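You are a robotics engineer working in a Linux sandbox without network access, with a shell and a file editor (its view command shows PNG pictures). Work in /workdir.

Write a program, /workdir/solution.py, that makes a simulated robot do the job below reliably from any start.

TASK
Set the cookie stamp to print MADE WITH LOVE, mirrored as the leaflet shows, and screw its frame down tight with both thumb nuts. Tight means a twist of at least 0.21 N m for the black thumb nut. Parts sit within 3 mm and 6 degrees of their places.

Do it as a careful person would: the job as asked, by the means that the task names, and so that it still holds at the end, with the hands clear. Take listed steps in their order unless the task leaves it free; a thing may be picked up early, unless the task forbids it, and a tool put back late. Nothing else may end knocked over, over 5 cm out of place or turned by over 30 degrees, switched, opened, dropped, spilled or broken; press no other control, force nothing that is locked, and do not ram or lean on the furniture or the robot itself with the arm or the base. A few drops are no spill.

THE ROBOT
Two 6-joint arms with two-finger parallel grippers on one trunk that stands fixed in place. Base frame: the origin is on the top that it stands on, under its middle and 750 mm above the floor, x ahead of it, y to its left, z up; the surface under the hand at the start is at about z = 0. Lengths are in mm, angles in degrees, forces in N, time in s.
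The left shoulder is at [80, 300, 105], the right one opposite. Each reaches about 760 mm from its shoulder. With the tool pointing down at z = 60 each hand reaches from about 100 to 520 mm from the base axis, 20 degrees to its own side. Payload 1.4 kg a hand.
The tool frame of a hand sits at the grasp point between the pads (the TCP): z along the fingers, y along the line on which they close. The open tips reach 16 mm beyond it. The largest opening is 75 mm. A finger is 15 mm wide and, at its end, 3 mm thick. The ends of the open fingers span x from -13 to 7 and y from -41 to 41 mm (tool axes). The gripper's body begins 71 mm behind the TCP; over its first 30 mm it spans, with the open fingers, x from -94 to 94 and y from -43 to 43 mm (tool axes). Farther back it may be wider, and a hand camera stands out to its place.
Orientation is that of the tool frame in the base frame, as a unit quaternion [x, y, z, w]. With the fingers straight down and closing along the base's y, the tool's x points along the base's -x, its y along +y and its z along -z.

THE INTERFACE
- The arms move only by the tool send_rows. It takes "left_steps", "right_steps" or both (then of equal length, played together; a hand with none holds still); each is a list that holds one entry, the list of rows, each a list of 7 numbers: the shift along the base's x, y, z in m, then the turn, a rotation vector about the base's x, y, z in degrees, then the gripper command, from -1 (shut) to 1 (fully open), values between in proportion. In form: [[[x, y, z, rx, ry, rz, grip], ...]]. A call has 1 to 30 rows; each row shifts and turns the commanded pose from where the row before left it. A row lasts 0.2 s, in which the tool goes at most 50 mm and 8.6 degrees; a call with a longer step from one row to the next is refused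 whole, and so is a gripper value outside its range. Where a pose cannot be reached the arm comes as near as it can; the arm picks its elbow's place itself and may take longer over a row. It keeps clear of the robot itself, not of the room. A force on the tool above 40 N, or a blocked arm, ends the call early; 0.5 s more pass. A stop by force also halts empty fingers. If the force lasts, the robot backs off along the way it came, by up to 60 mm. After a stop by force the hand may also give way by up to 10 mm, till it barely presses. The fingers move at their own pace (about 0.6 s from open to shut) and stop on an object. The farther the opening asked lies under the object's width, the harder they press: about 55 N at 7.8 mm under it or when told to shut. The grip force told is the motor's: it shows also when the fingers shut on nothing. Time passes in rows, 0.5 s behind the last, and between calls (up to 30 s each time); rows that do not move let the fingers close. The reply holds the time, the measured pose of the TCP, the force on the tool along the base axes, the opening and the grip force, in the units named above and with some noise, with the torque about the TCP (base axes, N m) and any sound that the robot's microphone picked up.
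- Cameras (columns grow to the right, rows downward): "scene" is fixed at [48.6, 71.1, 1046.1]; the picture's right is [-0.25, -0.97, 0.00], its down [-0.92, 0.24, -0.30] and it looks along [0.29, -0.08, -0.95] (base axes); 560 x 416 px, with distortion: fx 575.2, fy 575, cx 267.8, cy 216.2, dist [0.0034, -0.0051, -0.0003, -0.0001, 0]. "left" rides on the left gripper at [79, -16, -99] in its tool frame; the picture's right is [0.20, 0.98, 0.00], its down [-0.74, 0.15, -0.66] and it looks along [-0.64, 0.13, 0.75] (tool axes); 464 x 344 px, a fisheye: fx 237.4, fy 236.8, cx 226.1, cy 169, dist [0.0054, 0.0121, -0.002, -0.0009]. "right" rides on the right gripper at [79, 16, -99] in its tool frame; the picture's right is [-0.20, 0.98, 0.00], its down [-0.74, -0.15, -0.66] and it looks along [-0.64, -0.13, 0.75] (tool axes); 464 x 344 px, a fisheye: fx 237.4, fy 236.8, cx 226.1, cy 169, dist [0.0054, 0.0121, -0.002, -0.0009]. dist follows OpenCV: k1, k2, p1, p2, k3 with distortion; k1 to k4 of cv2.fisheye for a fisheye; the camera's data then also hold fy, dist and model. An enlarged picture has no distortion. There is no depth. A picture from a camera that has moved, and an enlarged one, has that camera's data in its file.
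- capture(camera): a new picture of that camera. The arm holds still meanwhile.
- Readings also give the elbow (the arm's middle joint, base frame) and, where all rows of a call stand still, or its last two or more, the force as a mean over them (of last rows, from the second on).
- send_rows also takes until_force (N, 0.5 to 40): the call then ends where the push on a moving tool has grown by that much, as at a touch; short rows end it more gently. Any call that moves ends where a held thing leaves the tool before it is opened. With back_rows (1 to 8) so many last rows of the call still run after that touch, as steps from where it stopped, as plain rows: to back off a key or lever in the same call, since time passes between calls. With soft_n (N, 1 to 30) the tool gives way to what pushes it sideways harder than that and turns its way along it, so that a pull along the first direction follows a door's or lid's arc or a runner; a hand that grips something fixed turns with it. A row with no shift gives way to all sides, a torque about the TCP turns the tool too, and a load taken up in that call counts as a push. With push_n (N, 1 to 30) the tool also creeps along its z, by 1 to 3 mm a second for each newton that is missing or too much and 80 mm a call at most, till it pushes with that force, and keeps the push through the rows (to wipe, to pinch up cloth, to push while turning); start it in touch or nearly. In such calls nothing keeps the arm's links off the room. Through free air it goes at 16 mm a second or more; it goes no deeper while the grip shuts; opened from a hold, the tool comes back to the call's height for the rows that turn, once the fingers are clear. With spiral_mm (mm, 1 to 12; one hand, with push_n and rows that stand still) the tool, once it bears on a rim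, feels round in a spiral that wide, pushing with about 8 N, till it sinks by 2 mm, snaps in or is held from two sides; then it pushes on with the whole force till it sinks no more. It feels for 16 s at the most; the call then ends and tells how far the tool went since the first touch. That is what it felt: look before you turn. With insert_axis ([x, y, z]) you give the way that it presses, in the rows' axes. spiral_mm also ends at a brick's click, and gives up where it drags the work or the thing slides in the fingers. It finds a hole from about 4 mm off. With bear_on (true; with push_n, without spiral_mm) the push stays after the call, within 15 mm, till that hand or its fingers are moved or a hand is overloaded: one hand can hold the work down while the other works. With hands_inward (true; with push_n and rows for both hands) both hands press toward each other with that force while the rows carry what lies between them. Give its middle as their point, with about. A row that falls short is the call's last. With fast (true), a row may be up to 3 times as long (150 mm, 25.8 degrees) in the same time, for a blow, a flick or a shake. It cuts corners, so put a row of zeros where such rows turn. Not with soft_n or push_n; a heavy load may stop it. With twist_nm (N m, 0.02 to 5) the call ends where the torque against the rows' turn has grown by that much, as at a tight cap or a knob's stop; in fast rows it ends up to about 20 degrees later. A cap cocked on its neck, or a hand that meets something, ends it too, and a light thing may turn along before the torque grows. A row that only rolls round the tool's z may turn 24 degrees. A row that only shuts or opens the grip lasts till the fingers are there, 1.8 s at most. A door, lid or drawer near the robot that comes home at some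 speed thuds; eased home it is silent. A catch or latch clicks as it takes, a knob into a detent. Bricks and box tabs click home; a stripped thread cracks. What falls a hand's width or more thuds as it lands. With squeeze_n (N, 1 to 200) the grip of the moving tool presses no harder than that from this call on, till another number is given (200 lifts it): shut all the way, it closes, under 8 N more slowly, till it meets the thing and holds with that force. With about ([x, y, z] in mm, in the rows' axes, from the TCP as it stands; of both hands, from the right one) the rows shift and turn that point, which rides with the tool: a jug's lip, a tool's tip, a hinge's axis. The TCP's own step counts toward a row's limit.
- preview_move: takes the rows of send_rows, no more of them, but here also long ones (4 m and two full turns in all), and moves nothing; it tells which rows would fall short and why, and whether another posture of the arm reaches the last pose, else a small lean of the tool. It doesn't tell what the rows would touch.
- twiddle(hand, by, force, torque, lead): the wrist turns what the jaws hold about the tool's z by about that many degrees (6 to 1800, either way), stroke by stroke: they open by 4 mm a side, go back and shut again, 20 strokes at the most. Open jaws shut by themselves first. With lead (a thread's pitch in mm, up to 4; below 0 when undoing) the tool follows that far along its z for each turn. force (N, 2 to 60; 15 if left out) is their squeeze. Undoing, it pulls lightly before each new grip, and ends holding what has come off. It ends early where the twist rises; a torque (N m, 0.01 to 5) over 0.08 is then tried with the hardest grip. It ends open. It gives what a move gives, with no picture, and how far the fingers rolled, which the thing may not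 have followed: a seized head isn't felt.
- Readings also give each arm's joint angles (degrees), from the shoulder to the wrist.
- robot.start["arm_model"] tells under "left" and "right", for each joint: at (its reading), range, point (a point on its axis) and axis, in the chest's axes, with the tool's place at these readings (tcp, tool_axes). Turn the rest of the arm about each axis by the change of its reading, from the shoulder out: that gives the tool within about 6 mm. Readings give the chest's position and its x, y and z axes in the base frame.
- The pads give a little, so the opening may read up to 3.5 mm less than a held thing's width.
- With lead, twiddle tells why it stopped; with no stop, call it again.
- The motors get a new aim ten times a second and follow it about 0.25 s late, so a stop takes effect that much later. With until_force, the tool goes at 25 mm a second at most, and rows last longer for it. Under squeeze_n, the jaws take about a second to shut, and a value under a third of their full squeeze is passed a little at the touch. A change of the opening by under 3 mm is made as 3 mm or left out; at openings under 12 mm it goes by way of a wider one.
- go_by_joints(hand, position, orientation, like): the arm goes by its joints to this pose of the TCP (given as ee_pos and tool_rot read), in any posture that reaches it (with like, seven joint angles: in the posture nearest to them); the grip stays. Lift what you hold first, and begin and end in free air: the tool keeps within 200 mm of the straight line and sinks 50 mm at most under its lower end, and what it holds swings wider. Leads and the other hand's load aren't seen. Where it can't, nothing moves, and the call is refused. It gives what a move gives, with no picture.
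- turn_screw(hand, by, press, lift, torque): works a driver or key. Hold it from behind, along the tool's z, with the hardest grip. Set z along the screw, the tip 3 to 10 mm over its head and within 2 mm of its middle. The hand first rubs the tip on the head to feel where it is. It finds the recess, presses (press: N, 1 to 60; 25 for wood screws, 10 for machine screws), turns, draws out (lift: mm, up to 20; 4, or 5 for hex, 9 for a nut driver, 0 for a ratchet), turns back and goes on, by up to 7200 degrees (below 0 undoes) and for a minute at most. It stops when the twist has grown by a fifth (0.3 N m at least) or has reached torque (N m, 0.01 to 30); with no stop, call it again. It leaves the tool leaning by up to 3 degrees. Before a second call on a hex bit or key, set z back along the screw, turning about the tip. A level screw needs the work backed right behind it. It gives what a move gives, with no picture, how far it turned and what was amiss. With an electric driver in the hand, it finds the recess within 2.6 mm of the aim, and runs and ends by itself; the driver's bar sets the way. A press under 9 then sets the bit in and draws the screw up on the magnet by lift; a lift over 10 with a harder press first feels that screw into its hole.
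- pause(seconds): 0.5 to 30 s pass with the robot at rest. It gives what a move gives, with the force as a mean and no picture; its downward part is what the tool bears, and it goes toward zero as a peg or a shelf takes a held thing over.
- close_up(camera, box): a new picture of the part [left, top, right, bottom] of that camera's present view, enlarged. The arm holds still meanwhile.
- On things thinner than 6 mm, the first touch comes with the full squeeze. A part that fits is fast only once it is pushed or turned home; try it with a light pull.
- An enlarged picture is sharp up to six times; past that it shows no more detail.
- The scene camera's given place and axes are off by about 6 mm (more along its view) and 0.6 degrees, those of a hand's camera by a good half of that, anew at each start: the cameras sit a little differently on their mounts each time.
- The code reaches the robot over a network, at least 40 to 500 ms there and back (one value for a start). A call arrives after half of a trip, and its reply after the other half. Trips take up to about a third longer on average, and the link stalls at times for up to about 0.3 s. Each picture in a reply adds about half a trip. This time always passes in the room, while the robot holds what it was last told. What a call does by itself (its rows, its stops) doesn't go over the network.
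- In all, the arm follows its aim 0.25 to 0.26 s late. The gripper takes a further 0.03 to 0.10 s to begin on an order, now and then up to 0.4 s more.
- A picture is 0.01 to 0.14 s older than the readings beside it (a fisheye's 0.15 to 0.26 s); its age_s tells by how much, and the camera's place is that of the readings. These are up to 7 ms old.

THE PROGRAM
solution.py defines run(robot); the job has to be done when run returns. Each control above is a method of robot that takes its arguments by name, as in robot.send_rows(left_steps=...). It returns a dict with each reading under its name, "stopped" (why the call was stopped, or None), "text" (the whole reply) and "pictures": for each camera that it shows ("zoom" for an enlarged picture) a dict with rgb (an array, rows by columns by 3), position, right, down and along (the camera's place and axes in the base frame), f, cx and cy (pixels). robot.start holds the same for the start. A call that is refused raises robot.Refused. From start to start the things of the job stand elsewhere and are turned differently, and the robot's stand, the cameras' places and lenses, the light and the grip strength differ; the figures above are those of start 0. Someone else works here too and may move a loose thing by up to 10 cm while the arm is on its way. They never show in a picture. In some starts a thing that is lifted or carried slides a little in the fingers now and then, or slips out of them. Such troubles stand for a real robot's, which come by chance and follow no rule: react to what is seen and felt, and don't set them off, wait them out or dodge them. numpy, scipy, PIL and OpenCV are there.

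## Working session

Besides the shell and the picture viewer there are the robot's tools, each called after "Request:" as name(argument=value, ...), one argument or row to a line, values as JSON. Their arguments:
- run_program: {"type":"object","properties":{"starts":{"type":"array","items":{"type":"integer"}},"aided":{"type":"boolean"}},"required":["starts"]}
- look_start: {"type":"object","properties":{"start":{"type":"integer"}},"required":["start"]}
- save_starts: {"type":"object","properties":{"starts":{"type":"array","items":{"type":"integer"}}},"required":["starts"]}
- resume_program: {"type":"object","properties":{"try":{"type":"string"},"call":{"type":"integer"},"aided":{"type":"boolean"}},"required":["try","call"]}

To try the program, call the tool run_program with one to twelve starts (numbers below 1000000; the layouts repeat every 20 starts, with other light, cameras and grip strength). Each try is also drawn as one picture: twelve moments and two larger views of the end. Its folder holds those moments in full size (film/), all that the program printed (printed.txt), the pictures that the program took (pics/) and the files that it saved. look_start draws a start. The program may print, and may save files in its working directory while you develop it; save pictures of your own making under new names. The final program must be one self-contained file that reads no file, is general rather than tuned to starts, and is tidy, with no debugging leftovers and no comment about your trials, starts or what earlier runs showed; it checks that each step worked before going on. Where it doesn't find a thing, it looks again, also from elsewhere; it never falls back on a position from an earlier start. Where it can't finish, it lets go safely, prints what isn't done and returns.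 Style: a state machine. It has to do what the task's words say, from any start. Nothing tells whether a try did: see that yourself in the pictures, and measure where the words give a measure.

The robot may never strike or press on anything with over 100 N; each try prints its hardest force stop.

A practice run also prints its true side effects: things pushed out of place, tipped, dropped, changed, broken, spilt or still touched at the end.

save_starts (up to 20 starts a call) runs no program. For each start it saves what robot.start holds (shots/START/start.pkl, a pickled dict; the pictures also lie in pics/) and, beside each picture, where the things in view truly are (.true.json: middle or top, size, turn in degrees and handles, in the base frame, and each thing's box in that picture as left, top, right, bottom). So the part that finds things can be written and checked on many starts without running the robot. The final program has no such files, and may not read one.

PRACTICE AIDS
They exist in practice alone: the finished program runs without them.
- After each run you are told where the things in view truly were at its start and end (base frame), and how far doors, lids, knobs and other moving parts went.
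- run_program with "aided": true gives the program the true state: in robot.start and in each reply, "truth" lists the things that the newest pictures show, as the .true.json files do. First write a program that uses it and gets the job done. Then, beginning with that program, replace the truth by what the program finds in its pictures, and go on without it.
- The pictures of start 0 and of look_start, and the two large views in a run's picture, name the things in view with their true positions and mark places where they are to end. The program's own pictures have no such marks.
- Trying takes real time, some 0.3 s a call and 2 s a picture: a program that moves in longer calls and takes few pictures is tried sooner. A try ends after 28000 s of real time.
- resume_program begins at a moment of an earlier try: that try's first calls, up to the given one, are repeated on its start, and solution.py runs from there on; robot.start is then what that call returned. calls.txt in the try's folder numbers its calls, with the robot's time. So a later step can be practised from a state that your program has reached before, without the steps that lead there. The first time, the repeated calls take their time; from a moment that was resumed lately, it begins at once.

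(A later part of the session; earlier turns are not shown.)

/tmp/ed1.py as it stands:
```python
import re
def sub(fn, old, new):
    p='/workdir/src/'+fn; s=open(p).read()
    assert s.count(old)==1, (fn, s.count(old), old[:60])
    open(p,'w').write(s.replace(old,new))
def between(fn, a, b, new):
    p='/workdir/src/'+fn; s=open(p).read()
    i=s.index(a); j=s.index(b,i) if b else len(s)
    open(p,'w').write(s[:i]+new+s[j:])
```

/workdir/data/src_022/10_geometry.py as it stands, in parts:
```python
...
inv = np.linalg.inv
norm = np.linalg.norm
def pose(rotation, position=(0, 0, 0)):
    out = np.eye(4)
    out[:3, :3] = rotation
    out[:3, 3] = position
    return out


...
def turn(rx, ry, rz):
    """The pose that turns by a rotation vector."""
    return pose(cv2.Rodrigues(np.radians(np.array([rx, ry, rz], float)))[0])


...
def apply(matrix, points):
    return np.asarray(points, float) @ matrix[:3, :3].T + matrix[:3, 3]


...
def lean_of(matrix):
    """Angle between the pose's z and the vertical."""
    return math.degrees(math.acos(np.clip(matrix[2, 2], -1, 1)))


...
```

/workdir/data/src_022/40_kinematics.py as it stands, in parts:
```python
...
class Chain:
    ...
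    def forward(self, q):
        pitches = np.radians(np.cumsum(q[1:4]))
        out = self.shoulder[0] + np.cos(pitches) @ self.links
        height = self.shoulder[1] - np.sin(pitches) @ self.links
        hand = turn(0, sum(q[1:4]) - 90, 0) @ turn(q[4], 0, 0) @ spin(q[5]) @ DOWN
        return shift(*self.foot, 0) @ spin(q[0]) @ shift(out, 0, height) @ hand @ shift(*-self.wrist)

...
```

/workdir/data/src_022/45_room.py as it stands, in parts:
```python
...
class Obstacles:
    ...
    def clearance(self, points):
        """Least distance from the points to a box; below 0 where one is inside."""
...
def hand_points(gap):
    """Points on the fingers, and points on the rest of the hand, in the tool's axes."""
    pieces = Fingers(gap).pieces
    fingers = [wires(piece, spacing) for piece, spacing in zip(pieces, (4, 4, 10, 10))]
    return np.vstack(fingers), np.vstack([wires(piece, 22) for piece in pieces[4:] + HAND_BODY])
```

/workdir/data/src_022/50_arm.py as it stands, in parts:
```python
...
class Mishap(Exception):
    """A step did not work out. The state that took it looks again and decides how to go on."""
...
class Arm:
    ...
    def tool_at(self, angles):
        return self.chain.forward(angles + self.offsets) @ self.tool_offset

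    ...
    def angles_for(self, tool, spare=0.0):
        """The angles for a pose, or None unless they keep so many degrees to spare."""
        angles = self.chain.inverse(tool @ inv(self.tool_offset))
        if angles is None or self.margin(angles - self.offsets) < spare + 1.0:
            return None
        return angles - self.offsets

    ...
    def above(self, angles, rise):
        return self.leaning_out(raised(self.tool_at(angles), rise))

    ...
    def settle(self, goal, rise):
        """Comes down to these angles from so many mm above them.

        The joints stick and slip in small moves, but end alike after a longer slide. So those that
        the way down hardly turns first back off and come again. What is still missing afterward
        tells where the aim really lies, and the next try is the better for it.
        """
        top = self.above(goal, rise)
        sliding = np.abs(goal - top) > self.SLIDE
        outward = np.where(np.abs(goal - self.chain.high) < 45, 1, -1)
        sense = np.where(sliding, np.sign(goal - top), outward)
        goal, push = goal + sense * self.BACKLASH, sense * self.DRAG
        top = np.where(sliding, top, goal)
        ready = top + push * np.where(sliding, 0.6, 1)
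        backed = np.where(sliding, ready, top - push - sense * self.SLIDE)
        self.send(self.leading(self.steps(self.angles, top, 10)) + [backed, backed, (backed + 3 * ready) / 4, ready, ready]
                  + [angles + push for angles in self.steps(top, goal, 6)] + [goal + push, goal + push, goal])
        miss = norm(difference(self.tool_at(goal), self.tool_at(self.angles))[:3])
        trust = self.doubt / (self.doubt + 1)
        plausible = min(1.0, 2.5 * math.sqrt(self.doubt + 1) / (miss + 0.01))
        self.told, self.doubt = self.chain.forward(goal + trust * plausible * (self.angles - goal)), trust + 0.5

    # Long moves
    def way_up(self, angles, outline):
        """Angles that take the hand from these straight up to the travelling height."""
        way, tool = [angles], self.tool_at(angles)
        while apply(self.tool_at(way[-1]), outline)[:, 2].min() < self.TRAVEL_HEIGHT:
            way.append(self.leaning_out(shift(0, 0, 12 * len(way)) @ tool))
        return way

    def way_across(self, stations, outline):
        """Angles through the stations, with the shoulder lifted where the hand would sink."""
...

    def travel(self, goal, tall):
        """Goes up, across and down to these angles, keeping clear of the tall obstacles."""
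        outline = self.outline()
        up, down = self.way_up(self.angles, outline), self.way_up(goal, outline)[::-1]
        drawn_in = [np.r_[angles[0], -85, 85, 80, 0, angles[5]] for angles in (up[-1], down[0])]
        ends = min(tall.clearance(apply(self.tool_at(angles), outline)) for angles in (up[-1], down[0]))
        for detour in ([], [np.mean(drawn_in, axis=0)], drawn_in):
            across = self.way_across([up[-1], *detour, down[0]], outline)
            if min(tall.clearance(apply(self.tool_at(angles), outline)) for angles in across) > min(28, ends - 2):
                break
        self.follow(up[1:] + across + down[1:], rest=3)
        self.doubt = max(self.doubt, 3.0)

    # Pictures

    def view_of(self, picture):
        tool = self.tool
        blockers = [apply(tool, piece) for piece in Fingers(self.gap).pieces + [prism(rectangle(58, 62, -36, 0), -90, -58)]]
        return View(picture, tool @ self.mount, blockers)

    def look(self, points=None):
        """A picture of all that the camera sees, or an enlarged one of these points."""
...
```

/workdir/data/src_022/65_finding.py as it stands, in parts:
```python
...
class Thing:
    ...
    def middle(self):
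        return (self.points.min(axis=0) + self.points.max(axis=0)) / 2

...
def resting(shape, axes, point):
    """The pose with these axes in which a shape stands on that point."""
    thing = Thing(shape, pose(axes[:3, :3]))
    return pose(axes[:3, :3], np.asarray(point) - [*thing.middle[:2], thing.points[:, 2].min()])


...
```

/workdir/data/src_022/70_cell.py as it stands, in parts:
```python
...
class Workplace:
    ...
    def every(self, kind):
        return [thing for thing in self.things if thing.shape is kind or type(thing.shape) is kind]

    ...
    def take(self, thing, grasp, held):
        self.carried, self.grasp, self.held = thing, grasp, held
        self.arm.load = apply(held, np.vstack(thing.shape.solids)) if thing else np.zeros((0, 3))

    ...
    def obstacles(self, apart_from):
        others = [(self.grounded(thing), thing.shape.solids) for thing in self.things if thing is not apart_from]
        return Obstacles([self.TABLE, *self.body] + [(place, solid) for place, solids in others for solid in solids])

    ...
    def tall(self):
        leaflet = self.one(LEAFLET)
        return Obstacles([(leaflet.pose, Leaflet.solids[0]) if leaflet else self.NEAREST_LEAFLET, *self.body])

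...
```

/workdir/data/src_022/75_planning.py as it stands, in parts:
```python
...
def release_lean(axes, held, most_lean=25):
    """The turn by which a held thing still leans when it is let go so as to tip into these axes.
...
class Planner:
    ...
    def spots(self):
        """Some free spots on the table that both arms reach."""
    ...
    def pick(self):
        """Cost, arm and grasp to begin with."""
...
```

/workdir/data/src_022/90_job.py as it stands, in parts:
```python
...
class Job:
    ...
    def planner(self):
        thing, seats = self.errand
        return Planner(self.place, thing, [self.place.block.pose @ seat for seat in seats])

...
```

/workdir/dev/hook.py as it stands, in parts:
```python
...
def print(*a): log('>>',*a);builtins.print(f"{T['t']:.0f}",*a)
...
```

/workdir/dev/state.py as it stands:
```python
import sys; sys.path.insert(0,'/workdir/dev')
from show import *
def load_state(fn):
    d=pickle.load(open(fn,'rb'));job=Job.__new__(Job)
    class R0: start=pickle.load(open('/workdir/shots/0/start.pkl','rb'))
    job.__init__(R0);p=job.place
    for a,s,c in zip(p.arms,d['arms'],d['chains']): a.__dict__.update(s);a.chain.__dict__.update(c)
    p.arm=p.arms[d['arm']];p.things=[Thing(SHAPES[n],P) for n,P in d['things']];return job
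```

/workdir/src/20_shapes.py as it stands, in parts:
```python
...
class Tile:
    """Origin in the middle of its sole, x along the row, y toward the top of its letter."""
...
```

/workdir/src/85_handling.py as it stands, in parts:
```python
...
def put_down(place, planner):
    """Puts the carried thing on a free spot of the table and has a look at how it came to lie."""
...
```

```bash
cd /workdir && python - <<'EOF'
exec(open('/tmp/ed1.py').read())
between('50_arm.py','    def travel(self, goal, tall):','    # Pictures','''    def travel(self, goal, tall):
        """Goes up, across and down to these angles, keeping clear of the tall obstacles."""
        outline = self.outline()

        def room(way):
            return min(tall.clearance(apply(self.tool_at(angles), outline)) for angles in way)

        up, down = self.way_up(self.angles, outline), self.way_up(goal, outline)[::-1]
        ends = up[-1], down[0]
        drawn_in = [np.r_[np.clip(angles[0], -50, 50), -85, 85, 80, 0, angles[5]] for angles in ends]
        ways = []
        for detour in ([], [np.mean(drawn_in, axis=0)], drawn_in):
            ways.append(self.way_across([up[-1], *detour, down[0]], outline))
            if room(ways[-1]) > min(28, room(ends) - 2):
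                break
        self.follow(up[1:] + max(ways, key=room) + down[1:], rest=3)
        self.doubt = max(self.doubt, 3.0)

''')
sub('50_arm.py','''        self.told, self.doubt = self.chain.forward(goal + trust * plausible * (self.angles - goal)), trust + 0.5
''','''        if miss > 20:
            raise Mishap(f"the {self.side} hand stays {miss:.0f} mm short of its goal")
        self.told, self.doubt = self.chain.forward(goal + trust * plausible * (self.angles - goal)), trust + 0.5
''')
EOF
cat dev/lib.py | head -30; cat dev/build.py; cat > /tmp/t10.py <<'EOF'
import sys; sys.path.insert(0,'/workdir/dev')
from state import *
np.set_printoptions(precision=1,suppress=True,linewidth=200)
job=load_state('/workdir/runs/022_start88/state_367.pkl');p=job.place
t=min(p.every(Tile),key=lambda t:norm(t.middle-[205,-102,10]))
job.errand=(t,[]);pl=job.planner();c,arm,g=pl.pick();print(c,arm.side)
p.arm=arm;arm.angles=np.array([-90.9,-57.,70.3,73.6,27.5,-94.8]);arm.gap=17
p.take(t,g,inv(g.tool))
c,tool,after=job.planner().put_down(arm,g,p.held,32);print(c,tool[:3,3],arm.angles_for(tool))
def follow(path,**k):
    o=arm.outline()
    for q in path[::3]: print(q,arm.tool_at(q)[:3,3],round(p.tall.clearance(apply(arm.tool_at(q),o))))
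arm.follow=follow
arm.travel(arm.above(arm.angles_for(tool),41),p.tall)
EOF
python /tmp/t10.py
```

```text
import glob,sys,pickle,json,time
sys.path.insert(0,'/workdir/dev')
from mont import mont
for _f in sorted(glob.glob('/workdir/src/*.py')): exec(compile(open(_f).read(),_f,'exec'))
np.set_printoptions(precision=2,suppress=True,linewidth=200)
def campose(p): return pose(Rotation.from_matrix(np.array([p['right'],p['down'],p['along']],float).T).as_matrix(),p['position'])
def overlay(view,shape,place,k=2,crop=None,gamma=1):
    im=np.clip(255*(view.rgb/255)**gamma,0,255).astype(np.uint8)
    im=cv2.resize(im,None,fx=k,fy=k,interpolation=cv2.INTER_CUBIC)
    pts,n,kind=outline_points(view,shape.parts(apply(inv(place),view.eye)),place,shape.edges,view.blocked(),shape.spacing)
    uv=(view.project(apply(place,pts))+.5)*k-.5
    for (u,v),c in zip(uv,kind): cv2.circle(im,(int(round(u*16)),int(round(v*16))),12,[(0,255,0),(0,120,255),(255,255,0),(0,255,255)][c%4],-1,cv2.LINE_AA,4)
    if crop and len(uv):
        c=(uv.min(0)+uv.max(0))/2;h=int(np.ptp(uv,axis=0).max()/2+crop*k)
        im=cv2.getRectSubPix(im,(2*h,2*h),tuple(np.round(c)))
    return im
def measured(view,shape,place,reach=1.0):
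    pts,n,kind=outline_points(view,shape.parts(apply(inv(place),view.eye)),place,shape.edges,view.blocked(),shape.spacing)
    w=apply(place,pts);uv=view.project(w);sc=view.scale(np.median(w,axis=0))
    o,c=find_edges(view,uv,n,kind,shape.edges,max(2,reach*sc));k=c>.5
    return uv[k]+o[k,None]*n[k],n[k],np.array([list(shape.edges)[i][0] for i in kind[k]]),sc
def edge_dist(view,shape,place,m):
    uv,n,lab,sc=m;A=[];B=[];L=[]
    for p,l in shape.parts(apply(inv(place),view.eye)):
        px=view.project(apply(place,p));h=px[cv2.convexHull(px.astype('f4'),returnPoints=False).ravel()];A.append(h);B.append(np.roll(h,-1,0));L+=[l]*len(h)
    A=np.vstack(A);B=np.vstack(B);t=B-A;ln=norm(t,axis=1)+1e-9;t=t/ln[:,None];N=t[:,::-1]*[1,-1]
    d=uv[:,None]-A;a=(d*t).sum(2);s=(d*N).sum(2);D=np.hypot(a-np.clip(a,0,ln),s)+100*((n@N.T<.8)|(lab[:,None]!=np.array(L)))
    i=D.argmin(1);r=np.arange(len(i));return np.clip(s[r,i],-20,20)/sc
def refine_dims(items,make,d0,sig=(50,50,50,20,20,20),dsig=1.0,reach=1.0,rounds=2):
    """items: [views, pose, extra]; make(dims, extra)->shape"""
import glob,sys
s=''.join(open(f).read() for f in sorted(glob.glob('/workdir/src/*.py')))
for extra in sys.argv[1:]: s+='\n\n'+open('/workdir/dev/'+extra).read()
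open('/workdir/solution.py','w').write(s);compile(s,'s','exec');print(s.count('\n'),'lines')
72.97122439400178 left
35.45952861891565 [ 180.9 -100.    19.9] [-87.6 -58.9  77.8  61.6  44.6  81.2]
[-90.9 -57.6  68.5  76.   27.5 -94.8] [ 187.8 -102.8   69.4] 21
[-87.5 -60.8  66.1  80.9  25.2 -94.8] [205.5 -88.7  96.5] 20
[-77.3 -67.4  71.3  80.7  18.3 -94.8] [250.1 -42.3 105.3] 30
[-67.  -74.   76.4  80.4  11.5 -94.8] [282.1   7.5 113.2] 30
[-56.8 -80.6  81.6  80.2   4.6 -94.8] [302.   57.5 120.2] 30
[-50.  -85.   85.   80.    0.  -87.5] [305.5  93.6 123.8] 30
[-50.  -85.   85.   80.    0.  -65.5] [291.5 102.  122.3] 30
[-50.  -85.   85.   80.    0.  -43.5] [275.3 104.7 121.5] 30
[-50.  -85.   85.   80.    0.  -21.4] [259.3 101.1 121.3] 30
[-50.  -85.   85.   80.    0.    0.6] [245.8  91.9 121.8] 30
[-50.  -85.   85.   80.    0.   22.6] [236.8  78.2 123. ] 30
[-50.  -85.   85.   80.    0.   44.6] [233.5  62.3 124.7] 30
[-50.  -85.   85.   80.    0.   66.6] [236.5  46.2 126.6] 30
[-53.4 -83.   83.2  79.8   4.1  81.2] [240.6  26.6 122.5] 30
[-63.7 -76.8  77.9  79.1  16.2  81.2] [233.7  -7.1 109.4] 30
[-74.  -70.7  72.5  78.5  28.4  81.2] [218.7 -45.4 101. ] 25
[-84.2 -64.6  67.2  77.9  40.6  81.2] [192.6 -86.3  97.2] 17
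[-87.6 -61.9  70.   72.5  44.6  81.2] [ 180.9 -100.    72.9] 19
```

```bash
cd /workdir && sed -n 168,250p runs/022_start88/log.txt | grep -v "settle" | cut -c1-170
```

```text
[551s c230]     fit#85 tile with its letter hidden 0.90/499 [164.8 -26.9  11.7] yaw -179.5 lean 97.6
[551s c230] STATE 230
[551s c230] PICK tile with its letter hidden [164.8 -26.9  10.5] 74 left (17.8, [0.03, -0.61, -0.79]) cpu 21
[562s c233]     fit#86 tile with its letter hidden 0.96/188 [164.4 -27.2  12.7] yaw -178.6 lean 99.5
[569s c236]     grip (0, 25) 17.6 tool [162.9  -8.5  22.3] F [ 1.5 -1.7  0.4]
[572s c238]     fit#87 tile with its letter hidden 0.97/72 [163.7 -28.3  51.7] yaw -178.9 lean 99.5
[572s c238]       refit moved [-0.   0.5 -0.1 -0.5  0.  -0. ]
[572s c238]     held vs grasp [-0.5  0.  -0.6 -0.   0.1 -0. ]
[577s c239]   call send_rows None ["left hand out of reach, approached as far as the arm can: row 21 (row 21: the arm would meet the robot's body; short by 8.0 mm and 4.0
[591s c244]     touch_down above aim 5.5
[593s c246]     grip (27,) 27.5 tool [158.5 -63.6  26.4] F [0.5 2.8 0.4]
[609s c251]     fit#88 tile with its letter hidden 0.86/196 [160.3 -63.8  -1.2] yaw 120.2 lean 0.7
[609s c251] STATE 251
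[663s c272] overviews # 89
[663s c272]     fit#90 tray 0.63/1002 [381.3 296.1  -0.8] yaw -87.4 lean 0.3
[669s c274]     fit#91 tile with its letter hidden 1.00/156 [159.3 -63.7  -0.7] yaw 119.7 lean 0.4
[678s c277]     fit#92 tile with its letter hidden 0.95/196 [414.6 152.2  -2.5] yaw 4.0 lean 0.3
[683s c279]     fit#93 tile with its letter hidden 0.95/149 [487.5 175.4  -2.3] yaw 33.2 lean 0.3
[686s c281]     fit#94 tile with its letter hidden 1.00/151 [435.8 202.5   1.5] yaw 92.7 lean 0.5
[690s c283]     fit#95 tile with its letter hidden 0.98/189 [442.3 294.5   2.3] yaw 142.5 lean 0.8
[693s c285]     fit#96 tile with its letter hidden 0.99/156 [428.8 348.7   2.2] yaw 92.3 lean 0.6
[696s c287]     fit#97 tile with its letter hidden 0.94/188 [423.3 402.4   0.4] yaw 160.8 lean 0.9
[700s c289]     fit#98 tile with its letter hidden 0.98/179 [375.  397.3   1.1] yaw 92.7 lean 1.0
[703s c291]     fit#99 tile with its letter hidden 0.99/182 [321.5 413.    1.7] yaw 27.4 lean 0.8
[707s c293]     fit#100 tile with its letter hidden 0.96/205 [378.3 312.1   1. ] yaw 48.0 lean 0.6
[711s c295]     fit#101 tile with its letter hidden 0.52/159 [496.2 345.6 -10.8] yaw 174.1 lean 6.1
[721s c298]     fit#102 tile with its letter hidden 0.76/172 [498.5 340.3  -4.2] yaw 176.7 lean 4.4
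[726s c300]     fit#103 tile with its letter hidden 0.46/203 [493.5 349.    7.5] yaw -4.3 lean 1.7
[726s c300]     fit#104 tile with its letter hidden 0.94/465 [487.3 342.9   6.7] yaw 157.7 lean 91.8
[732s c302]     fit#105 tile with its letter hidden 0.99/209 [322.1 238.1   2.7] yaw 50.6 lean 0.6
[732s c302] things block[311, 13, 23] tile E[352, -11, 33] tile A[310, -23, 33] tile M[290, -29, 33] board[408, -270, 7] frame[439, -273, 19] thumb nu[352, -314, 17] thum
[732s c302] STATE 302
[732s c302] PICK tile with its letter hidden [487.3 342.9   9.6] 347 left (18.0, [0.14, -0.0, -0.99]) cpu 28
[744s c306]     fit#106 tile with its letter hidden 0.98/144 [488.5 342.1   6.3] yaw -145.6 lean 90.3
[756s c310]     grip (0, 25) 17.3 tool [494.1 340.2  19. ] F [-0.2 -0.3 -0.6]
[759s c312]     fit#107 tile with its letter hidden 0.94/54 [487.9 340.8  38. ] yaw -167.1 lean 90.9
[759s c312]       refit moved [-0.4  0.1  0.   0.1  0.2  0.1]
[759s c312]     held vs grasp [-0.7  0.1 -1.1 -0.1  0.2  0.1]
[779s c318]     touch_down above aim 4.1
[782s c320]     grip (27,) 27.2 tool [194.8 -97.1  23.8] F [-0.5 -0.8  0.2]
[800s c325]     fit#108 tile with its letter hidden 0.30/204 [194.4 -99.9  -3.2] yaw 22.8 lean 5.0
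[812s c328]     fit#109 tile with its letter hidden 0.52/192 [ 196.6 -102.4    9.2] yaw 30.4 lean 2.0
[818s c330]     fit#110 tile with its letter hidden 0.46/198 [194.7 -95.5  -1.5] yaw 124.7 lean 2.6
[818s c330]     fit#111 tile with its letter hidden 0.45/414 [ 184.4 -103.7   13.8] yaw -114.3 lean 90.4
[818s c330] >> Setback: the tile with its letter hidden is not where it was put.
[825s c332] overviews # 112
[825s c332]     fit#113 block 0.99/486 [310.7  14.3  27.6] yaw -163.0 lean 0.2
[831s c336] overviews # 114
[836s c338]     fit#115 tile with its letter hidden 0.38/179 [ 192.2 -102.7    0.4] yaw 34.7 lean 4.6
[846s c341]     fit#116 tile with its letter hidden 0.35/203 [193.2 -94.9  -1.7] yaw 121.4 lean 2.0
[851s c343]     fit#117 tile with its letter hidden 0.52/201 [ 197.4 -100.5    9.3] yaw 30.1 lean 2.3
[851s c343]     fit#118 tile with its letter hidden 0.95/457 [200.9 -92.4   9.5] yaw 15.7 lean 92.1
[851s c343] things block[311, 14, 22] tile E[352, -8, 31] tile A[310, -21, 31] tile M[289, -28, 31] board[408, -270, 7] frame[439, -273, 19] thumb nu[352, -314, 17] thumb
[851s c343] STATE 343
[851s c343] PICK tile with its letter hidden [200.9 -92.4   9.8] 72 right (18.0, [0.58, 0.34, -0.74]) cpu 33
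[863s c346]     fit#119 tile with its letter hidden 0.95/150 [200.8 -91.3  10.4] yaw -29.0 lean 90.2
[879s c351]     grip (0, 25) 17.3 tool [190.2 -98.   22.1] F [0.8 0.7 0.1]
[881s c353]     fit#120 tile with its letter hidden 0.93/109 [201.4 -90.   46.5] yaw 91.7 lean 90.2
[881s c353]       refit moved [ 0.1 -0.   0.   0.2 -0.9  0.1]
[881s c353]     held vs grasp [ 1.   0.  -0.5  0.2  0.8  0.1]
[896s c358]     touch_down above aim 4.3
[899s c360]     grip (27,) 27.4 tool [190.9 -99.8  22.1] F [ 0.   0.3 -0.7]
[905s c363]     fit#121 tile with its letter hidden 0.49/137 [ 199.  -105.9  -10.7] yaw 178.6 lean 4.9
[912s c365]     fit#122 tile with its letter hidden 0.50/193 [ 195.  -109.9    6.4] yaw 0.9 lean 2.2
[916s c367]     fit#123 tile with its letter hidden 0.53/198 [ 194.2 -100.8    6.2] yaw -0.4 lean 3.5
[916s c367]     fit#124 tile with its letter hidden 0.92/480 [ 204.9 -102.     9.4] yaw 105.2 lean 88.7
[916s c367] STATE 367
[916s c367] PICK tile with its letter hidden [ 204.9 -102.     9.7] 73 left (18.0, [0.48, 0.07, -0.87]) cpu 35
```

```bash
cd /workdir && for r in runs/022_start*; do echo "$r $(grep -c Setback $r/log.txt) $(tail -1 $r/log.txt | cut -c1-20) :: $(grep Setback $r/log.txt | sed 's/.*Setback: //' | cut -c1-50 | tr '\n' '|')"; done
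```

```text
runs/022_start81 2 [2189s c934] END cpu :: the tile D is in its place after all.|the tile M is not where it was.|
runs/022_start83 0 [1727s c783] END cpu :: 
runs/022_start84 0 [1949s c807] END cpu :: 
runs/022_start86 0 [2425s c1040] END cp :: 
runs/022_start87 2 [1826s c898] END cpu :: the tile M is not where it was.|the tile E needs another grasp.|
runs/022_start88 2 [2794s c1108] END cp :: the tile with its letter hidden is not where it wa|the tile with its letter hidden is not where it wa|
runs/022_start89 2 [1905s c887] END cpu :: the thumb nut does not come off the block.|the thumb nut is in its place after all.|
runs/022_start90 0 [1805s c831] END cpu :: 
runs/022_start92 1 [2513s c960] END cpu :: the fingers do not get around the tile with its le|
runs/022_start95 0 [1948s c920] END cpu :: 
runs/022_start96 0 [1998s c929] END cpu :: 
runs/022_start99 1 [1736s c815] END cpu :: the tile A is not where it was.|
```

```bash
cd /workdir && python dev/show.py a.png 022_start88:106,107,111,118,119,120,124,125 && sed -n 276,300p runs/022_start88/log.txt | grep -v settle | cut -c1-170; cat src/65_finding.py
```

```text
[1006s c399]     fit#133 block 0.99/423 [310.7  13.3  27.2] yaw -163.2 lean 0.2
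[1013s c403] overviews # 134
[1018s c405]     fit#135 tile with its letter hidden 0.43/165 [200.6 -27.4  31.6] yaw 166.0 lean 1.6
[1031s c408]     fit#136 tile with its letter hidden 0.04/142 [229.9 -17.8  27.3] yaw -6.4 lean 0.3
[1036s c410]     fit#137 tile with its letter hidden 0.18/190 [186.7 -13.7  29.9] yaw 61.6 lean 2.7
[1036s c410]     fit#138 tile with its letter hidden 0.92/356 [177.9 -18.1  11.3] yaw 78.0 lean 98.7
[1036s c410] things block[311, 13, 22] tile E[352, -10, 31] tile A[310, -22, 31] tile M[289, -29, 31] board[408, -270, 7] frame[439, -273, 19] thumb nu[352, -314, 17] thu
[1036s c410] STATE 410
[1036s c410] PICK tile with its letter hidden [177.9 -18.1  10.4] 354 right (17.8, [0.02, -0.01, -1.0]) cpu 40
[1051s c414]     fit#139 tile with its letter hidden 0.89/143 [177.7 -17.3  11.5] yaw 77.9 lean 96.6
[1058s c417]     grip (0, 25) 17.6 tool [187.7 -20.1  22.9] F [-0.9 -1.   0.5]
[1061s c419]     fit#140 tile with its letter hidden 0.68/80 [176.2 -19.   41. ] yaw 77.3 lean 97.7
[1061s c419]     fit#141 tile with its letter hidden 0.68/82 [177.1 -19.6  43.8] yaw 77.9 lean 96.7
[1061s c419]       refit moved [-0.1 -0.3  0.   0.1  0.   0. ]
[1061s c419]     held vs grasp [-1.2  0.1 -0.3  0.   0.1 -0. ]
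[1078s c424]     touch_down above aim 3.2
[1081s c426]     grip (27,) 27.5 tool [ 190.1 -100.4   22.5] F [-1.2 -1.4 -0.1]
[1086s c429]     fit#142 tile with its letter hidden 0.69/143 [ 190.7 -100.6    5.6] yaw 90.0 lean 6.0
[1095s c432]     fit#143 tile with its letter hidden 0.44/187 [189.9 -98.5   0.6] yaw 92.9 lean 5.0
[1098s c434]     fit#144 tile with its letter hidden 0.49/197 [ 193.7 -102.5   -2.8] yaw 90.2 lean 3.5
[1098s c434]     fit#145 tile with its letter hidden 0.91/458 [190.5 -89.9  10.7] yaw -0.2 lean 95.0


# ----------------------------------------------------------------------------------------------
# Finding things in pictures
# ----------------------------------------------------------------------------------------------

BLOCK, FRAME, NUT, LEAFLET = Block(), Frame(), Nut(), Leaflet()
TILES = {letter: Tile(letter) for letter in [None, *Tile.STROKES]}


@dataclass(eq=False)
class Thing:
    shape: object
    pose: np.ndarray

    @property
    def hulls(self):
        return [apply(self.pose, solid) for solid in self.shape.solids]

    @property
    def points(self):
        return np.vstack(self.hulls)

    @property
    def middle(self):
        return (self.points.min(axis=0) + self.points.max(axis=0)) / 2

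    def surroundings(self, margin):
        return self.middle + prism(rectangle(1, 1), -1, 1) * (np.ptp(self.points, axis=0) / 2 + margin)


def resting(shape, axes, point):
    """The pose with these axes in which a shape stands on that point."""
    thing = Thing(shape, pose(axes[:3, :3]))
    return pose(axes[:3, :3], np.asarray(point) - [*thing.middle[:2], thing.points[:, 2].min()])


def lying_at(view, pixel, block):
    """Where a small thing lies that shows at this pixel, on the block or the table. None if that is too far off."""
    point = view.on_level(pixel, Block.HEIGHT + 12)
    if np.any(np.abs(apply(inv(block), point)[:2]) > Block.OUTLINE[2]):
        point = view.on_level(pixel, 14)
    steep = view.eye[2] - point[2] > 0.45 * norm(view.eye - point)
    return point if steep and 100 < point[0] < 640 and abs(point[1]) < 620 else None


def pink_patches(view, block, least=70):
    """Points in the pink patches of at least so many square mm that no known thing explains."""
    square = np.ones((3, 3), np.uint8)
    mask = cv2.morphologyEx((view.share(PINK) > 0.2).astype(np.uint8), cv2.MORPH_CLOSE, square)
    mask = cv2.morphologyEx(mask * ~view.blocked(4.0), cv2.MORPH_OPEN, square)
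    _, _, stats, middles = cv2.connectedComponentsWithStats(mask)
    for size, middle in zip(stats[1:, cv2.CC_STAT_AREA], middles[1:]):
        point = lying_at(view, middle, block)
        if point is not None and least < size / view.scale(point) ** 2 < 4000:
            yield point


def black_patches(view, block):
    """Contrast and place of each patch of a nut's size that is darker than nearly all around it."""
    step, half, centre = 2.0, 280, view.on_level(view.middle, 15)
    view = view.masked([apply(block, prism(pocket, 0)) for pocket in Block.FIGURE[:-1]])
    plan, known = view.from_above(np.log(view.rgb + 10), centre, half, step)
    brightness = np.where(known, plan.max(axis=2), 50).astype(np.float32)
    core = cv2.dilate(cv2.blur(brightness + np.ptp(plan, axis=2) / 2, (3, 3)), disc(3))
    ring = np.round(circle(26 / step, corners=10)).astype(int)
    around = np.sort([np.roll(cv2.blur(brightness, (3, 3)), offset, (0, 1)) for offset in ring], axis=0)
    contrast = np.where(around[4] < 9, around[1] - core, 0).astype(np.float32)
    for v, u in np.argwhere((contrast == cv2.dilate(contrast, disc(6))) & (contrast > 0.1)):
        point = lying_at(view, view.project(centre + [u * step - half, v * step - half, 0]), block)
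        if point is not None:
            yield contrast[v, u] * (view.eye - point)[2] / norm(view.eye - point), point


def find_flat(views, shape, figure, centre, half, depth=0.0):
    """Fits a level shape whose figure lies at the height of centre, so far above its origin."""
    guesses = [shift(0, 0, -depth) @ guess for guess in search_flat(views, figure, np.array(centre, float), half)]
    return best_fit(views, shape, guesses, [15, 15, 1, 0.3, 0.3, 5], (8, 5, 3, 2))


def find_leaflet(views):
    """The leaflet is the large sheet that is whiter than what lies around its outline."""
    axes = turn(0, Leaflet.LEAN, 0)
    places = np.array([[x, y, 0] for x in range(420, 620, 4) for y in range(-250, 201, 10)], float)

    def border(grow):
        half = Leaflet.HALF_WIDTH + grow
        return apply(axes, [[0, y, -grow] for y in range(-200, 201, 16)]
                     + [[0, y, z] for y in (-half, half) for z in range(15, 200, 20)])

    score = 0
    for view in views:
        whiteness, clear = np.log(view.rgb.min(axis=2) + 20), (~view.blocked(2.0)).astype(np.float32)
        inner, outer = (view.project(places[:, None] + border(grow)) for grow in (-6, 6))
        seen = view.contains(inner) * view.contains(outer) * view.sample(clear, inner) * view.sample(clear, outer)
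        score = score + (seen * np.clip(view.sample(whiteness, inner) - view.sample(whiteness, outer), -0.2, 0.2)).sum(axis=1)
    return fit_shape(views, LEAFLET, shift(*places[score.argmax()]) @ axes, [8, 10, 0.5, 0.3, 1, 2], (8, 5, 3))


def tile_guesses(view, point):
    """For each way to rest, the poses near a point in which a tile covers the most pink."""
    step, half, radius = 0.8, 44, 28
    pink, known = view.from_above(np.clip((view.share(PINK) - 0.08) / 0.25, 0, 1), point, half, step)
    votes = (2 * cv2.morphologyEx(pink, cv2.MORPH_CLOSE, np.ones((7, 7), np.uint8)) - 1) * known
    ray = (point - view.eye) / (point - view.eye)[2]
    for rest, period in ((0, 180), (1, 360), (3, 360), (5, 180)):
        found = []
        for yaw in range(0, period, 15):
            place = resting(TILES[None], spin(yaw) @ Tile.RESTS[rest], point - [0, 0, 12])
            stencil = np.zeros((2 * radius + 1, 2 * radius + 1), np.float32)
            for solid in (Tile.FOOT, Tile.HEAD):
                offsets = apply(place, solid) - point
                corners = np.round((offsets - ray * offsets[:, 2:])[:, :2] / step + radius).astype(np.int32)
                cv2.fillConvexPoly(stencil, cv2.convexHull(corners), 1)
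            stencil = 1.5 * stencil - 0.5 * cv2.dilate(stencil, np.ones((5, 5), np.uint8))
            _, score, _, corner = cv2.minMaxLoc(cv2.matchTemplate(votes, stencil, cv2.TM_CCORR))
            found.append((score, shift(*(np.array(corner) + radius) * step - half, 0) @ place))
        yield [place for _, place in sorted(found, key=lambda item: -item[0])[:period // 60]]


def read_letter(view, place):
    """The upright tile whose letter matches the picture, or None if none does so clearly."""
    zone = (paint(view, [(Tile.FACE, 1)], place)[0] > 0) & ~view.blocked()
    if zone.sum() < 150:
        return None
    shades = np.array([0, 0, 0, 0, 0, 0.45, 1], np.float32)
    matches = []
    for letter in Tile.STROKES:
        for yaw in range(0, TILES[letter].SYMMETRY, 180):
            tile = Thing(TILES[letter], place @ spin(yaw))
            labels = paint(view, tile.shape.parts(apply(inv(tile.pose), view.eye)), tile.pose)[0]
            drawn, seen = (image[zone & (labels > 0)] for image in (cv2.GaussianBlur(shades[labels], (0, 0), 1.2), view.rgb[..., 1]))
            matches.append((np.mean((drawn - drawn.mean()) * seen) / (drawn.std() * seen.std() + 1e-6), tile))
    (second, _), (first, tile) = sorted(matches, key=lambda item: item[0])[-2:]
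    return tile if first > 0.8 and first - second > 0.04 else None


def find_upright_tile(view, point):
    fit = best_fit([view], TILES[None], next(tile_guesses(view, point)), [6, 6, 4, 1.5, 1.5, 12], COARSE, 0.9)
    tile = read_letter(view, fit.pose) if fit.support > 0.6 else None
    if tile:
        tile.pose = fit_shape([view], tile.shape, tile.pose, [3, 3, 3, 1.5, 1.5, 5], FINE).pose
    return tile


def agreed_fit(views, shape, guess, sigma):
    """The fit to several pictures, and how it holds up in each of them though their cameras be a little off."""
    joint = fit_shape(views, shape, guess, sigma, COARSE[1:5])
    joint.support = np.mean([fit_shape([view], shape, joint.pose, [2, 2, 1, 1, 1, 1], FINE).support for view in views])
    return joint


def find_toppled_tile(views, point):
    sigma = [6, 6, 4, 6, 6, 12]
    rough = [fit_shape(views[:1], TILES[None], guess, sigma, COARSE) for group in tile_guesses(views[0], point) for guess in group]
    return max((agreed_fit(views, TILES[None], fit.pose, sigma) for fit in rough), key=lambda fit: fit.support)


def dark_middle(view, point):
    """The pixel in the middle of the patch of a nut's size that holds the most black and brass."""
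    scale, clear = view.scale(point), ~view.blocked(2.0)
    brightness = np.log(view.rgb.max(axis=2) + 10)
    darkest, around = np.percentile(brightness[clear], (3, 40))
    darkness = np.clip((around - brightness) / max(around - darkest, 0.2) - 0.3 + (view.share(WOOD) > 0.3), -0.1, 0.4) * clear
    cover = cv2.filter2D(darkness.astype(np.float32), -1, disc(round(13 * scale)), borderType=cv2.BORDER_CONSTANT)
    return cv2.minMaxLoc(cover)[3]


def crossing(views, pixels, near):
    """The point nearest to the rays through these pixels."""
    across = [np.eye(3) - np.outer(view.ray(pixel), view.ray(pixel)) for view, pixel in zip(views, pixels)]
    pull = np.eye(3) / 500
    return np.linalg.solve(sum(across) + pull, sum(part @ view.eye for part, view in zip(across, views)) + pull @ near)


def less_brass(views, fit):
    """The fit of a nut, with less support for whatever is yellow where its black knob should be."""
    for view in views:
        labels = paint(view, NUT.parts(apply(inv(fit.pose), view.eye)), fit.pose)[0]
        knob = np.isin(labels, (1, 2)) & ~view.blocked()
        fit.support -= np.sum(view.share(WOOD)[knob] > 0.24) / (knob.sum() + 1) / len(views)
    return fit


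def find_nut(views, point):
    """A nut lies flat or upside down, leans on an edge or stands on its rim."""
    pixels = [dark_middle(view, point) for view in views]
    axes = [np.eye(4), turn(180, 0, 0)] + [spin(yaw) @ turn(0, lean, 0) for lean in (40, 90) for yaw in range(0, 360, 40)]
    sigma, fits = [5, 5, 5, 12, 12, 12], []
    for middle in (crossing(views, pixels, point), *(views[0].on_level(pixels[0], height) for height in (10, 19)), point):
        guesses = [shift(*middle) @ each @ shift(0, 0, Nut.KNOB / 2) for each in axes]
        rough = [less_brass(views, fit_shape(views, NUT, guess, sigma, (4, 3, 2, 1.5))) for guess in guesses]
        fits += [less_brass(views, agreed_fit(views, NUT, fit.pose @ spin(yaw), sigma))
                 for fit in sorted(rough, key=lambda fit: -fit.support)[:4] for yaw in (0, 20, -20)]
        if any(fit.support > 0.8 for fit in fits):
            break
    return max(fits, key=lambda fit: fit.support)
```

View /workdir/view/a.png

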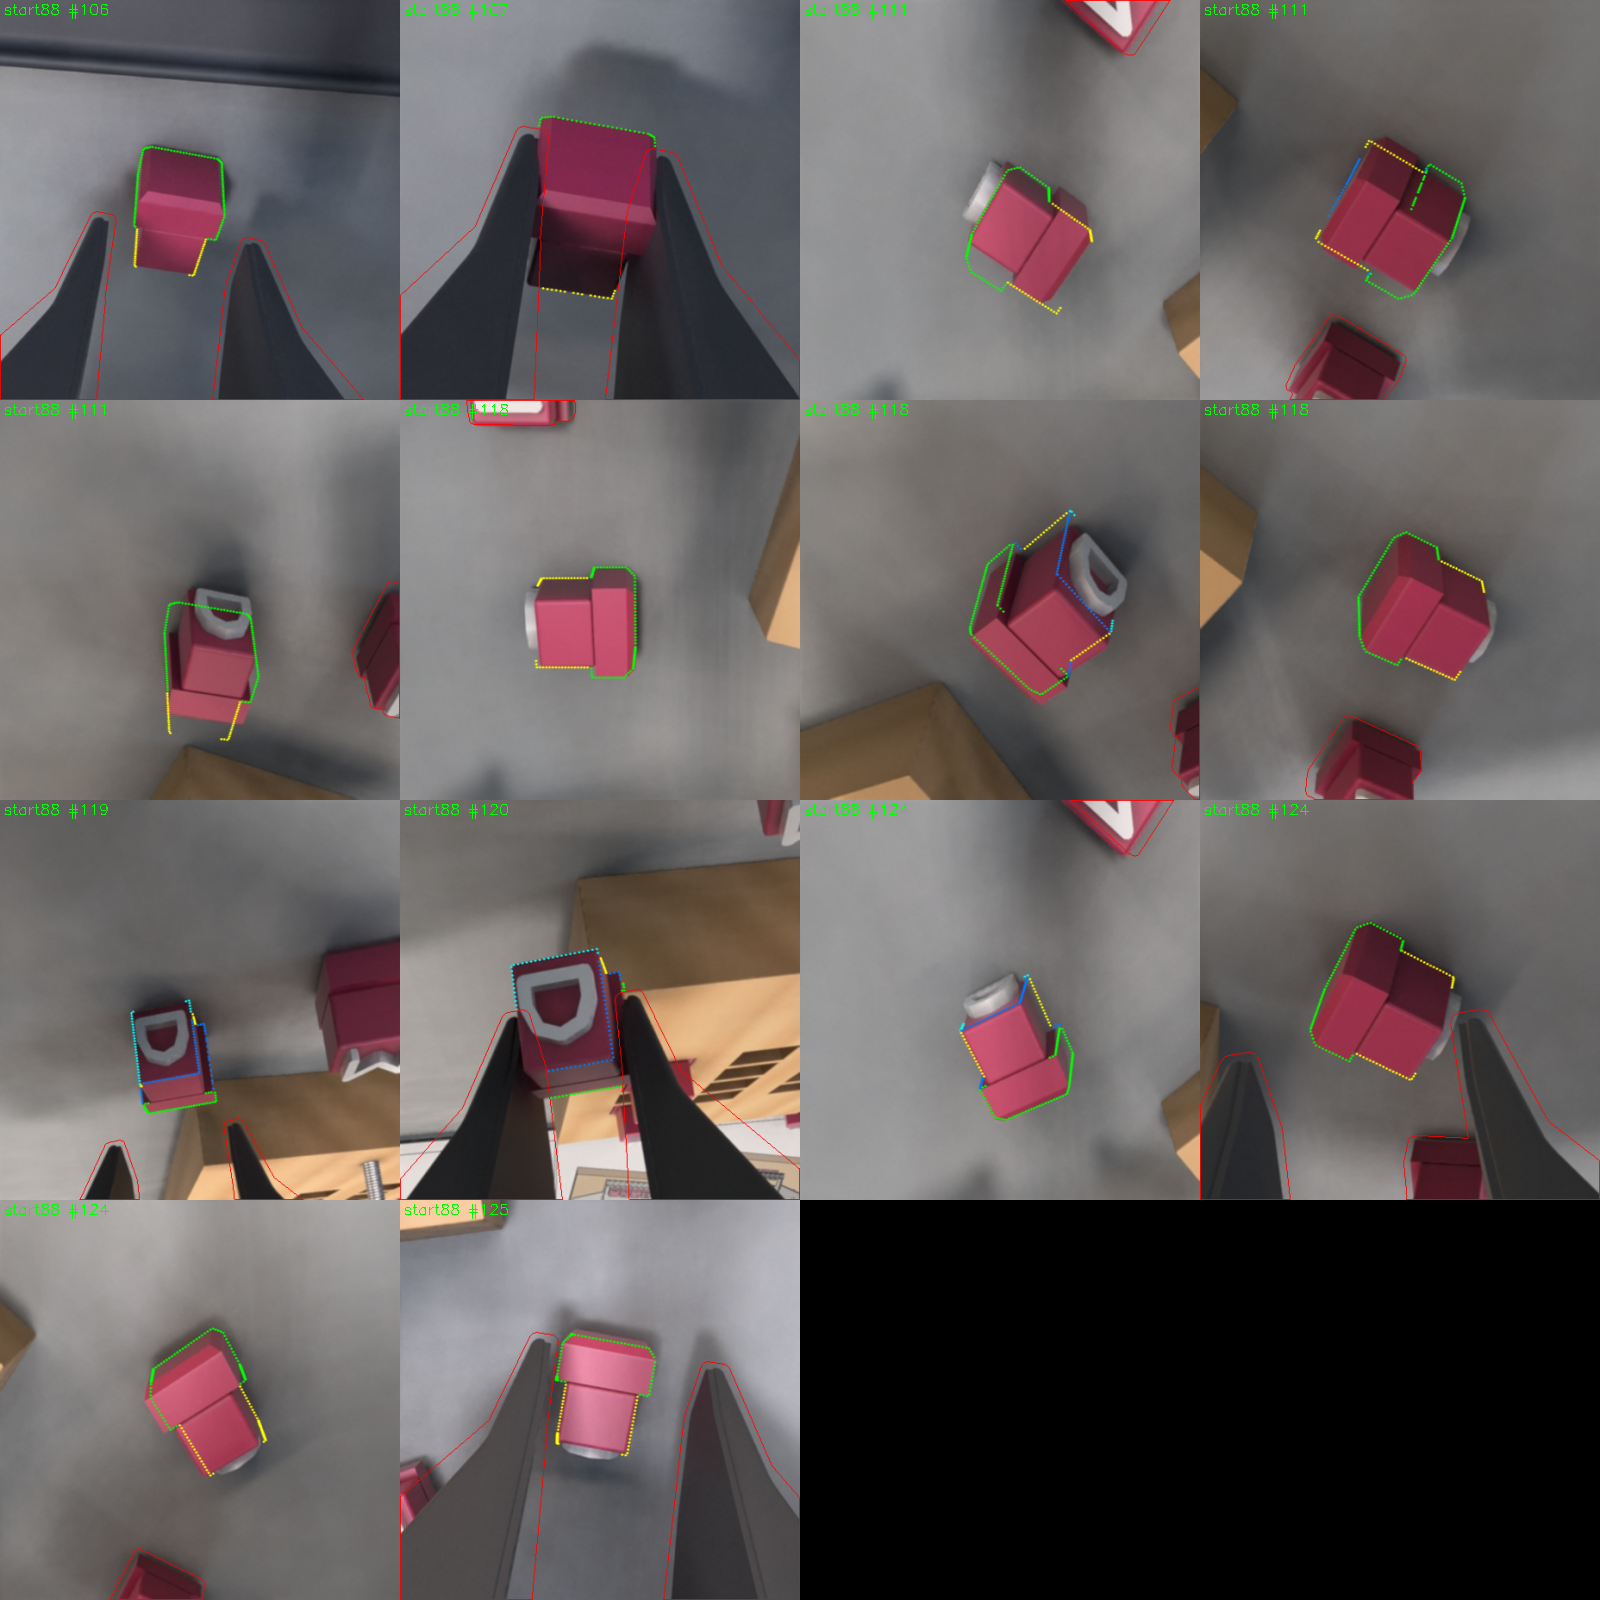

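```bash
cd /workdir && cat > /tmp/t11.py <<'EOF'
import sys; sys.path.insert(0,'/workdir/dev')
from state import *
np.set_printoptions(precision=1,suppress=True,linewidth=200)
job=load_state('/workdir/runs/022_start88/state_343.pkl');p=job.place
t=min(p.every(Tile),key=lambda t:norm(t.middle-[195,-95,10]))
job.errand=(t,[]);pl=job.planner();c,arm,g=pl.pick();print(c,arm.side,inv(g.tool)[:3,3])
p.arm=arm;arm.gap=17
for d in ([0,0,0,0,0,0],[1,0,-.5,.2,.8,.1],[1,0,0,0,0,0],[0,0,-1,0,0,0],[2,0,0,0,0,0],[-1,0,0,0,0,0]):
    d=np.array(d,float);H=inv(g.tool);H=pose((turn(*d[3:])@H)[:3,:3],H[:3,3]+d[:3])
    p.take(t,g,H);pl=job.planner()
    c,tool,after=pl.put_down(arm,g,p.held,32);print(d,round(c),tool[:3,3],tool[:3,2]*100,lean_of(after),apply(tool,hand_points(27)[0])[:,2].min(),apply(tool,hand_points(27)[1])[:,2].min())
    lean=release_lean(Tile.RESTS[0],H,32)
    tool=resting(t.shape,turn(*lean),pl.spots[0])@inv(H);print('    ',norm(lean),apply(tool,hand_points(27)[0])[:,2].min(),apply(tool,hand_points(27)[1])[:,2].min())
print([ (th.shape.name[:7],th.middle) for th in p.every(Tile) if th.middle[0]<250], pl.spots)
EOF
python /tmp/t11.py; grep -n "class Tile" -A62 src/20_shapes.py
```

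```text
72.16185908918712 right [-3.  -0.  17.7]
[0. 0. 0. 0. 0. 0.] 36 [ 179.3 -100.    17.9] [ 58.8  -0.  -80.9] 0.0 2.2902859067330255 11.168797399052664
     13.999999999999986 2.2902859067330255 11.168797399052664
[ 1.   0.  -0.5  0.2  0.8  0.1] 329 [ 189.3 -100.1   20.7] [ 66.    0.4 -75.1] 90.5 4.073796982019818 16.384969518414536
     13.200156103241861 1.1388100820730997 9.930458676240178
[1. 0. 0. 0. 0. 0.] 39 [ 178.5 -100.    17.3] [ 58.8  -0.  -80.9] 0.0 1.7025006544405485 10.581012146760187
     13.999999999999986 1.7025006544405485 10.581012146760187
[ 0.  0. -1.  0.  0.  0.] 41 [ 179.9 -100.    17.1] [ 58.8  -0.  -80.9] 0.0 1.4812689123580753 10.359780404677714
     13.999999999999986 1.4812689123580753 10.359780404677714
[2. 0. 0. 0. 0. 0.] 327 [ 189.9 -100.    21.9] [ 64.9   0.  -76. ] 90.5 5.233421283041459 19.46549533440721
     13.999999999999986 1.1147154021480787 9.993226894467718
[-1.  0.  0.  0.  0.  0.] 34 [205.1 100.   18.5] [ 58.8  -0.  -80.9] 0.0 2.8780711590254953 11.756582651345134
     13.999999999999986 2.8780711590254953 11.756582651345134
[('tile M', array([159.3, -63.6,  11.5])), ('tile wi', array([191. , -97.7,   9.1]))] [array([ 190., -100.,    0.]), array([190., 100.,   0.]), array([215., 100.,   0.]), array([165., 100.,   0.])]
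172:class Tile:
173-    """Origin in the middle of its sole, x along the row, y toward the top of its letter."""
174-
175-    FOOT_TOP, HEAD_TOP, HEIGHT = 9.15, 21.25, 24.35
176-    SQUEEZE, PUSH = 25, 8
177-    WAY_IN, PLAY = (7.5, 24, 3.2, 0), (1, 1, 0.03, 0.1, 0.1, 2)
178-    RESTS = [np.eye(4), turn(0, 90.5, 0), turn(0, -90.5, 0), turn(100, 0, 0), turn(-100, 0, 0), turn(180, 0, 0)]
179-    FOOT = np.vstack([prism(rectangle(7.55, 7.55), 0), prism(rectangle(9.06, 9.06), 2, FOOT_TOP)])
180-    HEAD = prism(rectangle(8.91, 6.9), FOOT_TOP, HEAD_TOP)
181-    FACE = prism(rectangle(6.8, 5.8), HEAD_TOP, HEIGHT)  # the room that any letter takes
182-    # The mirrored letters as seen from above: lines through x, y, x, y and so on.
183-    STROKES = {
184-        "A": [(-5.15, -4.8, 0, 4.8, 5.15, -4.8), (-3.5, -1.6, 3.5, -1.6)],
185-        "D": [(4.6, 4.8, 0, 4.8, -3.1, 3.3, -4.4, 0, -3.1, -3.3, 0, -4.8, 4.6, -4.8, 4.6, 4.8)],
186-        "E": [(-4.6, 4.8, 4.6, 4.8, 4.6, -4.8, -4.6, -4.8), (4.6, 0, -2.55, 0)],
187-        "F": [(-4.6, 4.8, 4.6, 4.8, 4.6, -4.8), (4.6, 0, -2.55, 0)],
188-        "H": [(-4.6, 4.8, -4.6, -4.8), (4.6, 4.8, 4.6, -4.8), (-4.6, 0, 4.6, 0)],
189-        "I": [(0, 4.8, 0, -4.8)],
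190-        "K": [(4.65, 4.8, 4.65, -4.8), (4.65, -0.7, -4.6, 4.8), (1.5, 1, -4.6, -4.8)],
191-        "L": [(4, 4.8, 4, -4.8, -4.4, -4.8)],
192-        "M": [(-5.8, -4.8, -5.8, 4.8, 0, -1.35, 5.8, 4.8, 5.8, -4.8)],
193-        "O": [(5.2, 0, 3.7, 3.4, 0, 4.8, -3.7, 3.4, -5.2, 0, -3.7, -3.4, 0, -4.8, 3.7, -3.4, 5.2, 0)],
194-        "T": [(-5, 4.8, 5, 4.8), (0, 4.8, 0, -4.8)],
195-        "V": [(-5.15, 4.8, 0, -4.8, 5.15, 4.8)],
196-        "Y": [(-5.15, 4.8, 0, 0, 5.15, 4.8), (0, 0, 0, -4.8)],
197-    }
198-    edges = {(1, 0): PINK, (2, 0): PINK, (3, 0): PINK, (4, 0): PINK, (2, 1): None, (4, 3): None,
199-             (5, 4): NOT_PINK, (6, 4): NOT_PINK}
200-    spacing = 0.7
201-
202-    def __init__(self, letter=None, sunk=False):
203-        self.solids = [self.HEAD, self.FACE] if sunk else [self.FOOT, self.HEAD, self.FACE]
204-        self.foot_label = BLOCKED if sunk else 1
205-        self.letter, self.name = letter, f"tile {letter or 'with its letter hidden'}"
206-        self.SYMMETRY = 180 if letter in ("H", "I", "O", None) else 360
207-        lines = [np.reshape(line, (-1, 2)) for line in self.STROKES.get(letter, [])]
208-        strokes = [np.vstack([circle(1.03, *a, 8), circle(1.03, *b, 8)]) for line in lines for a, b in zip(line, line[1:])]
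209-        self.sides = [(prism(stroke, self.HEAD_TOP, self.HEIGHT), 5) for stroke in strokes] or [(self.FACE, BLOCKED)]
210-        self.tops = [(prism(stroke, self.HEIGHT), 6) for stroke in strokes]
211-        around = range(-180, 180, 10)
212-        self.grasps = (
213-            [Grasp(pinch((0, 0, 17 + max(tilt / 20, -tilt / 10)), yaw, tilt, 4, 1.5), 13.7, True)
214-             for yaw in (0, 180) for tilt in range(-30, 21, 10)]
215-            + [Grasp(pinch((0, 0, 12), yaw, tilt, 2.5, -2), 17.8, False) for yaw in (-90, 90) for tilt in around]
216-            + [Grasp(pinch((0, 0, 6.5), yaw, tilt, 2.5, -2), 18.0, False) for yaw in (0, 180) for tilt in around
217-               if abs(tilt) > 30])
218-
219-    def parts(self, eye):
220-        foot = [(self.FOOT, self.foot_label)] + [(self.FOOT[-4:], 2)] * int(eye[2] > self.FOOT_TOP)
221-        head = [(self.HEAD, 3)] + [(self.HEAD[-4:], 4)] * int(eye[2] > self.HEAD_TOP)
222-        if eye[2] > self.HEIGHT:
223-            return foot + head + self.sides + self.tops
224-        return self.sides + (foot + head if eye[2] > self.FOOT_TOP else head + foot)
```

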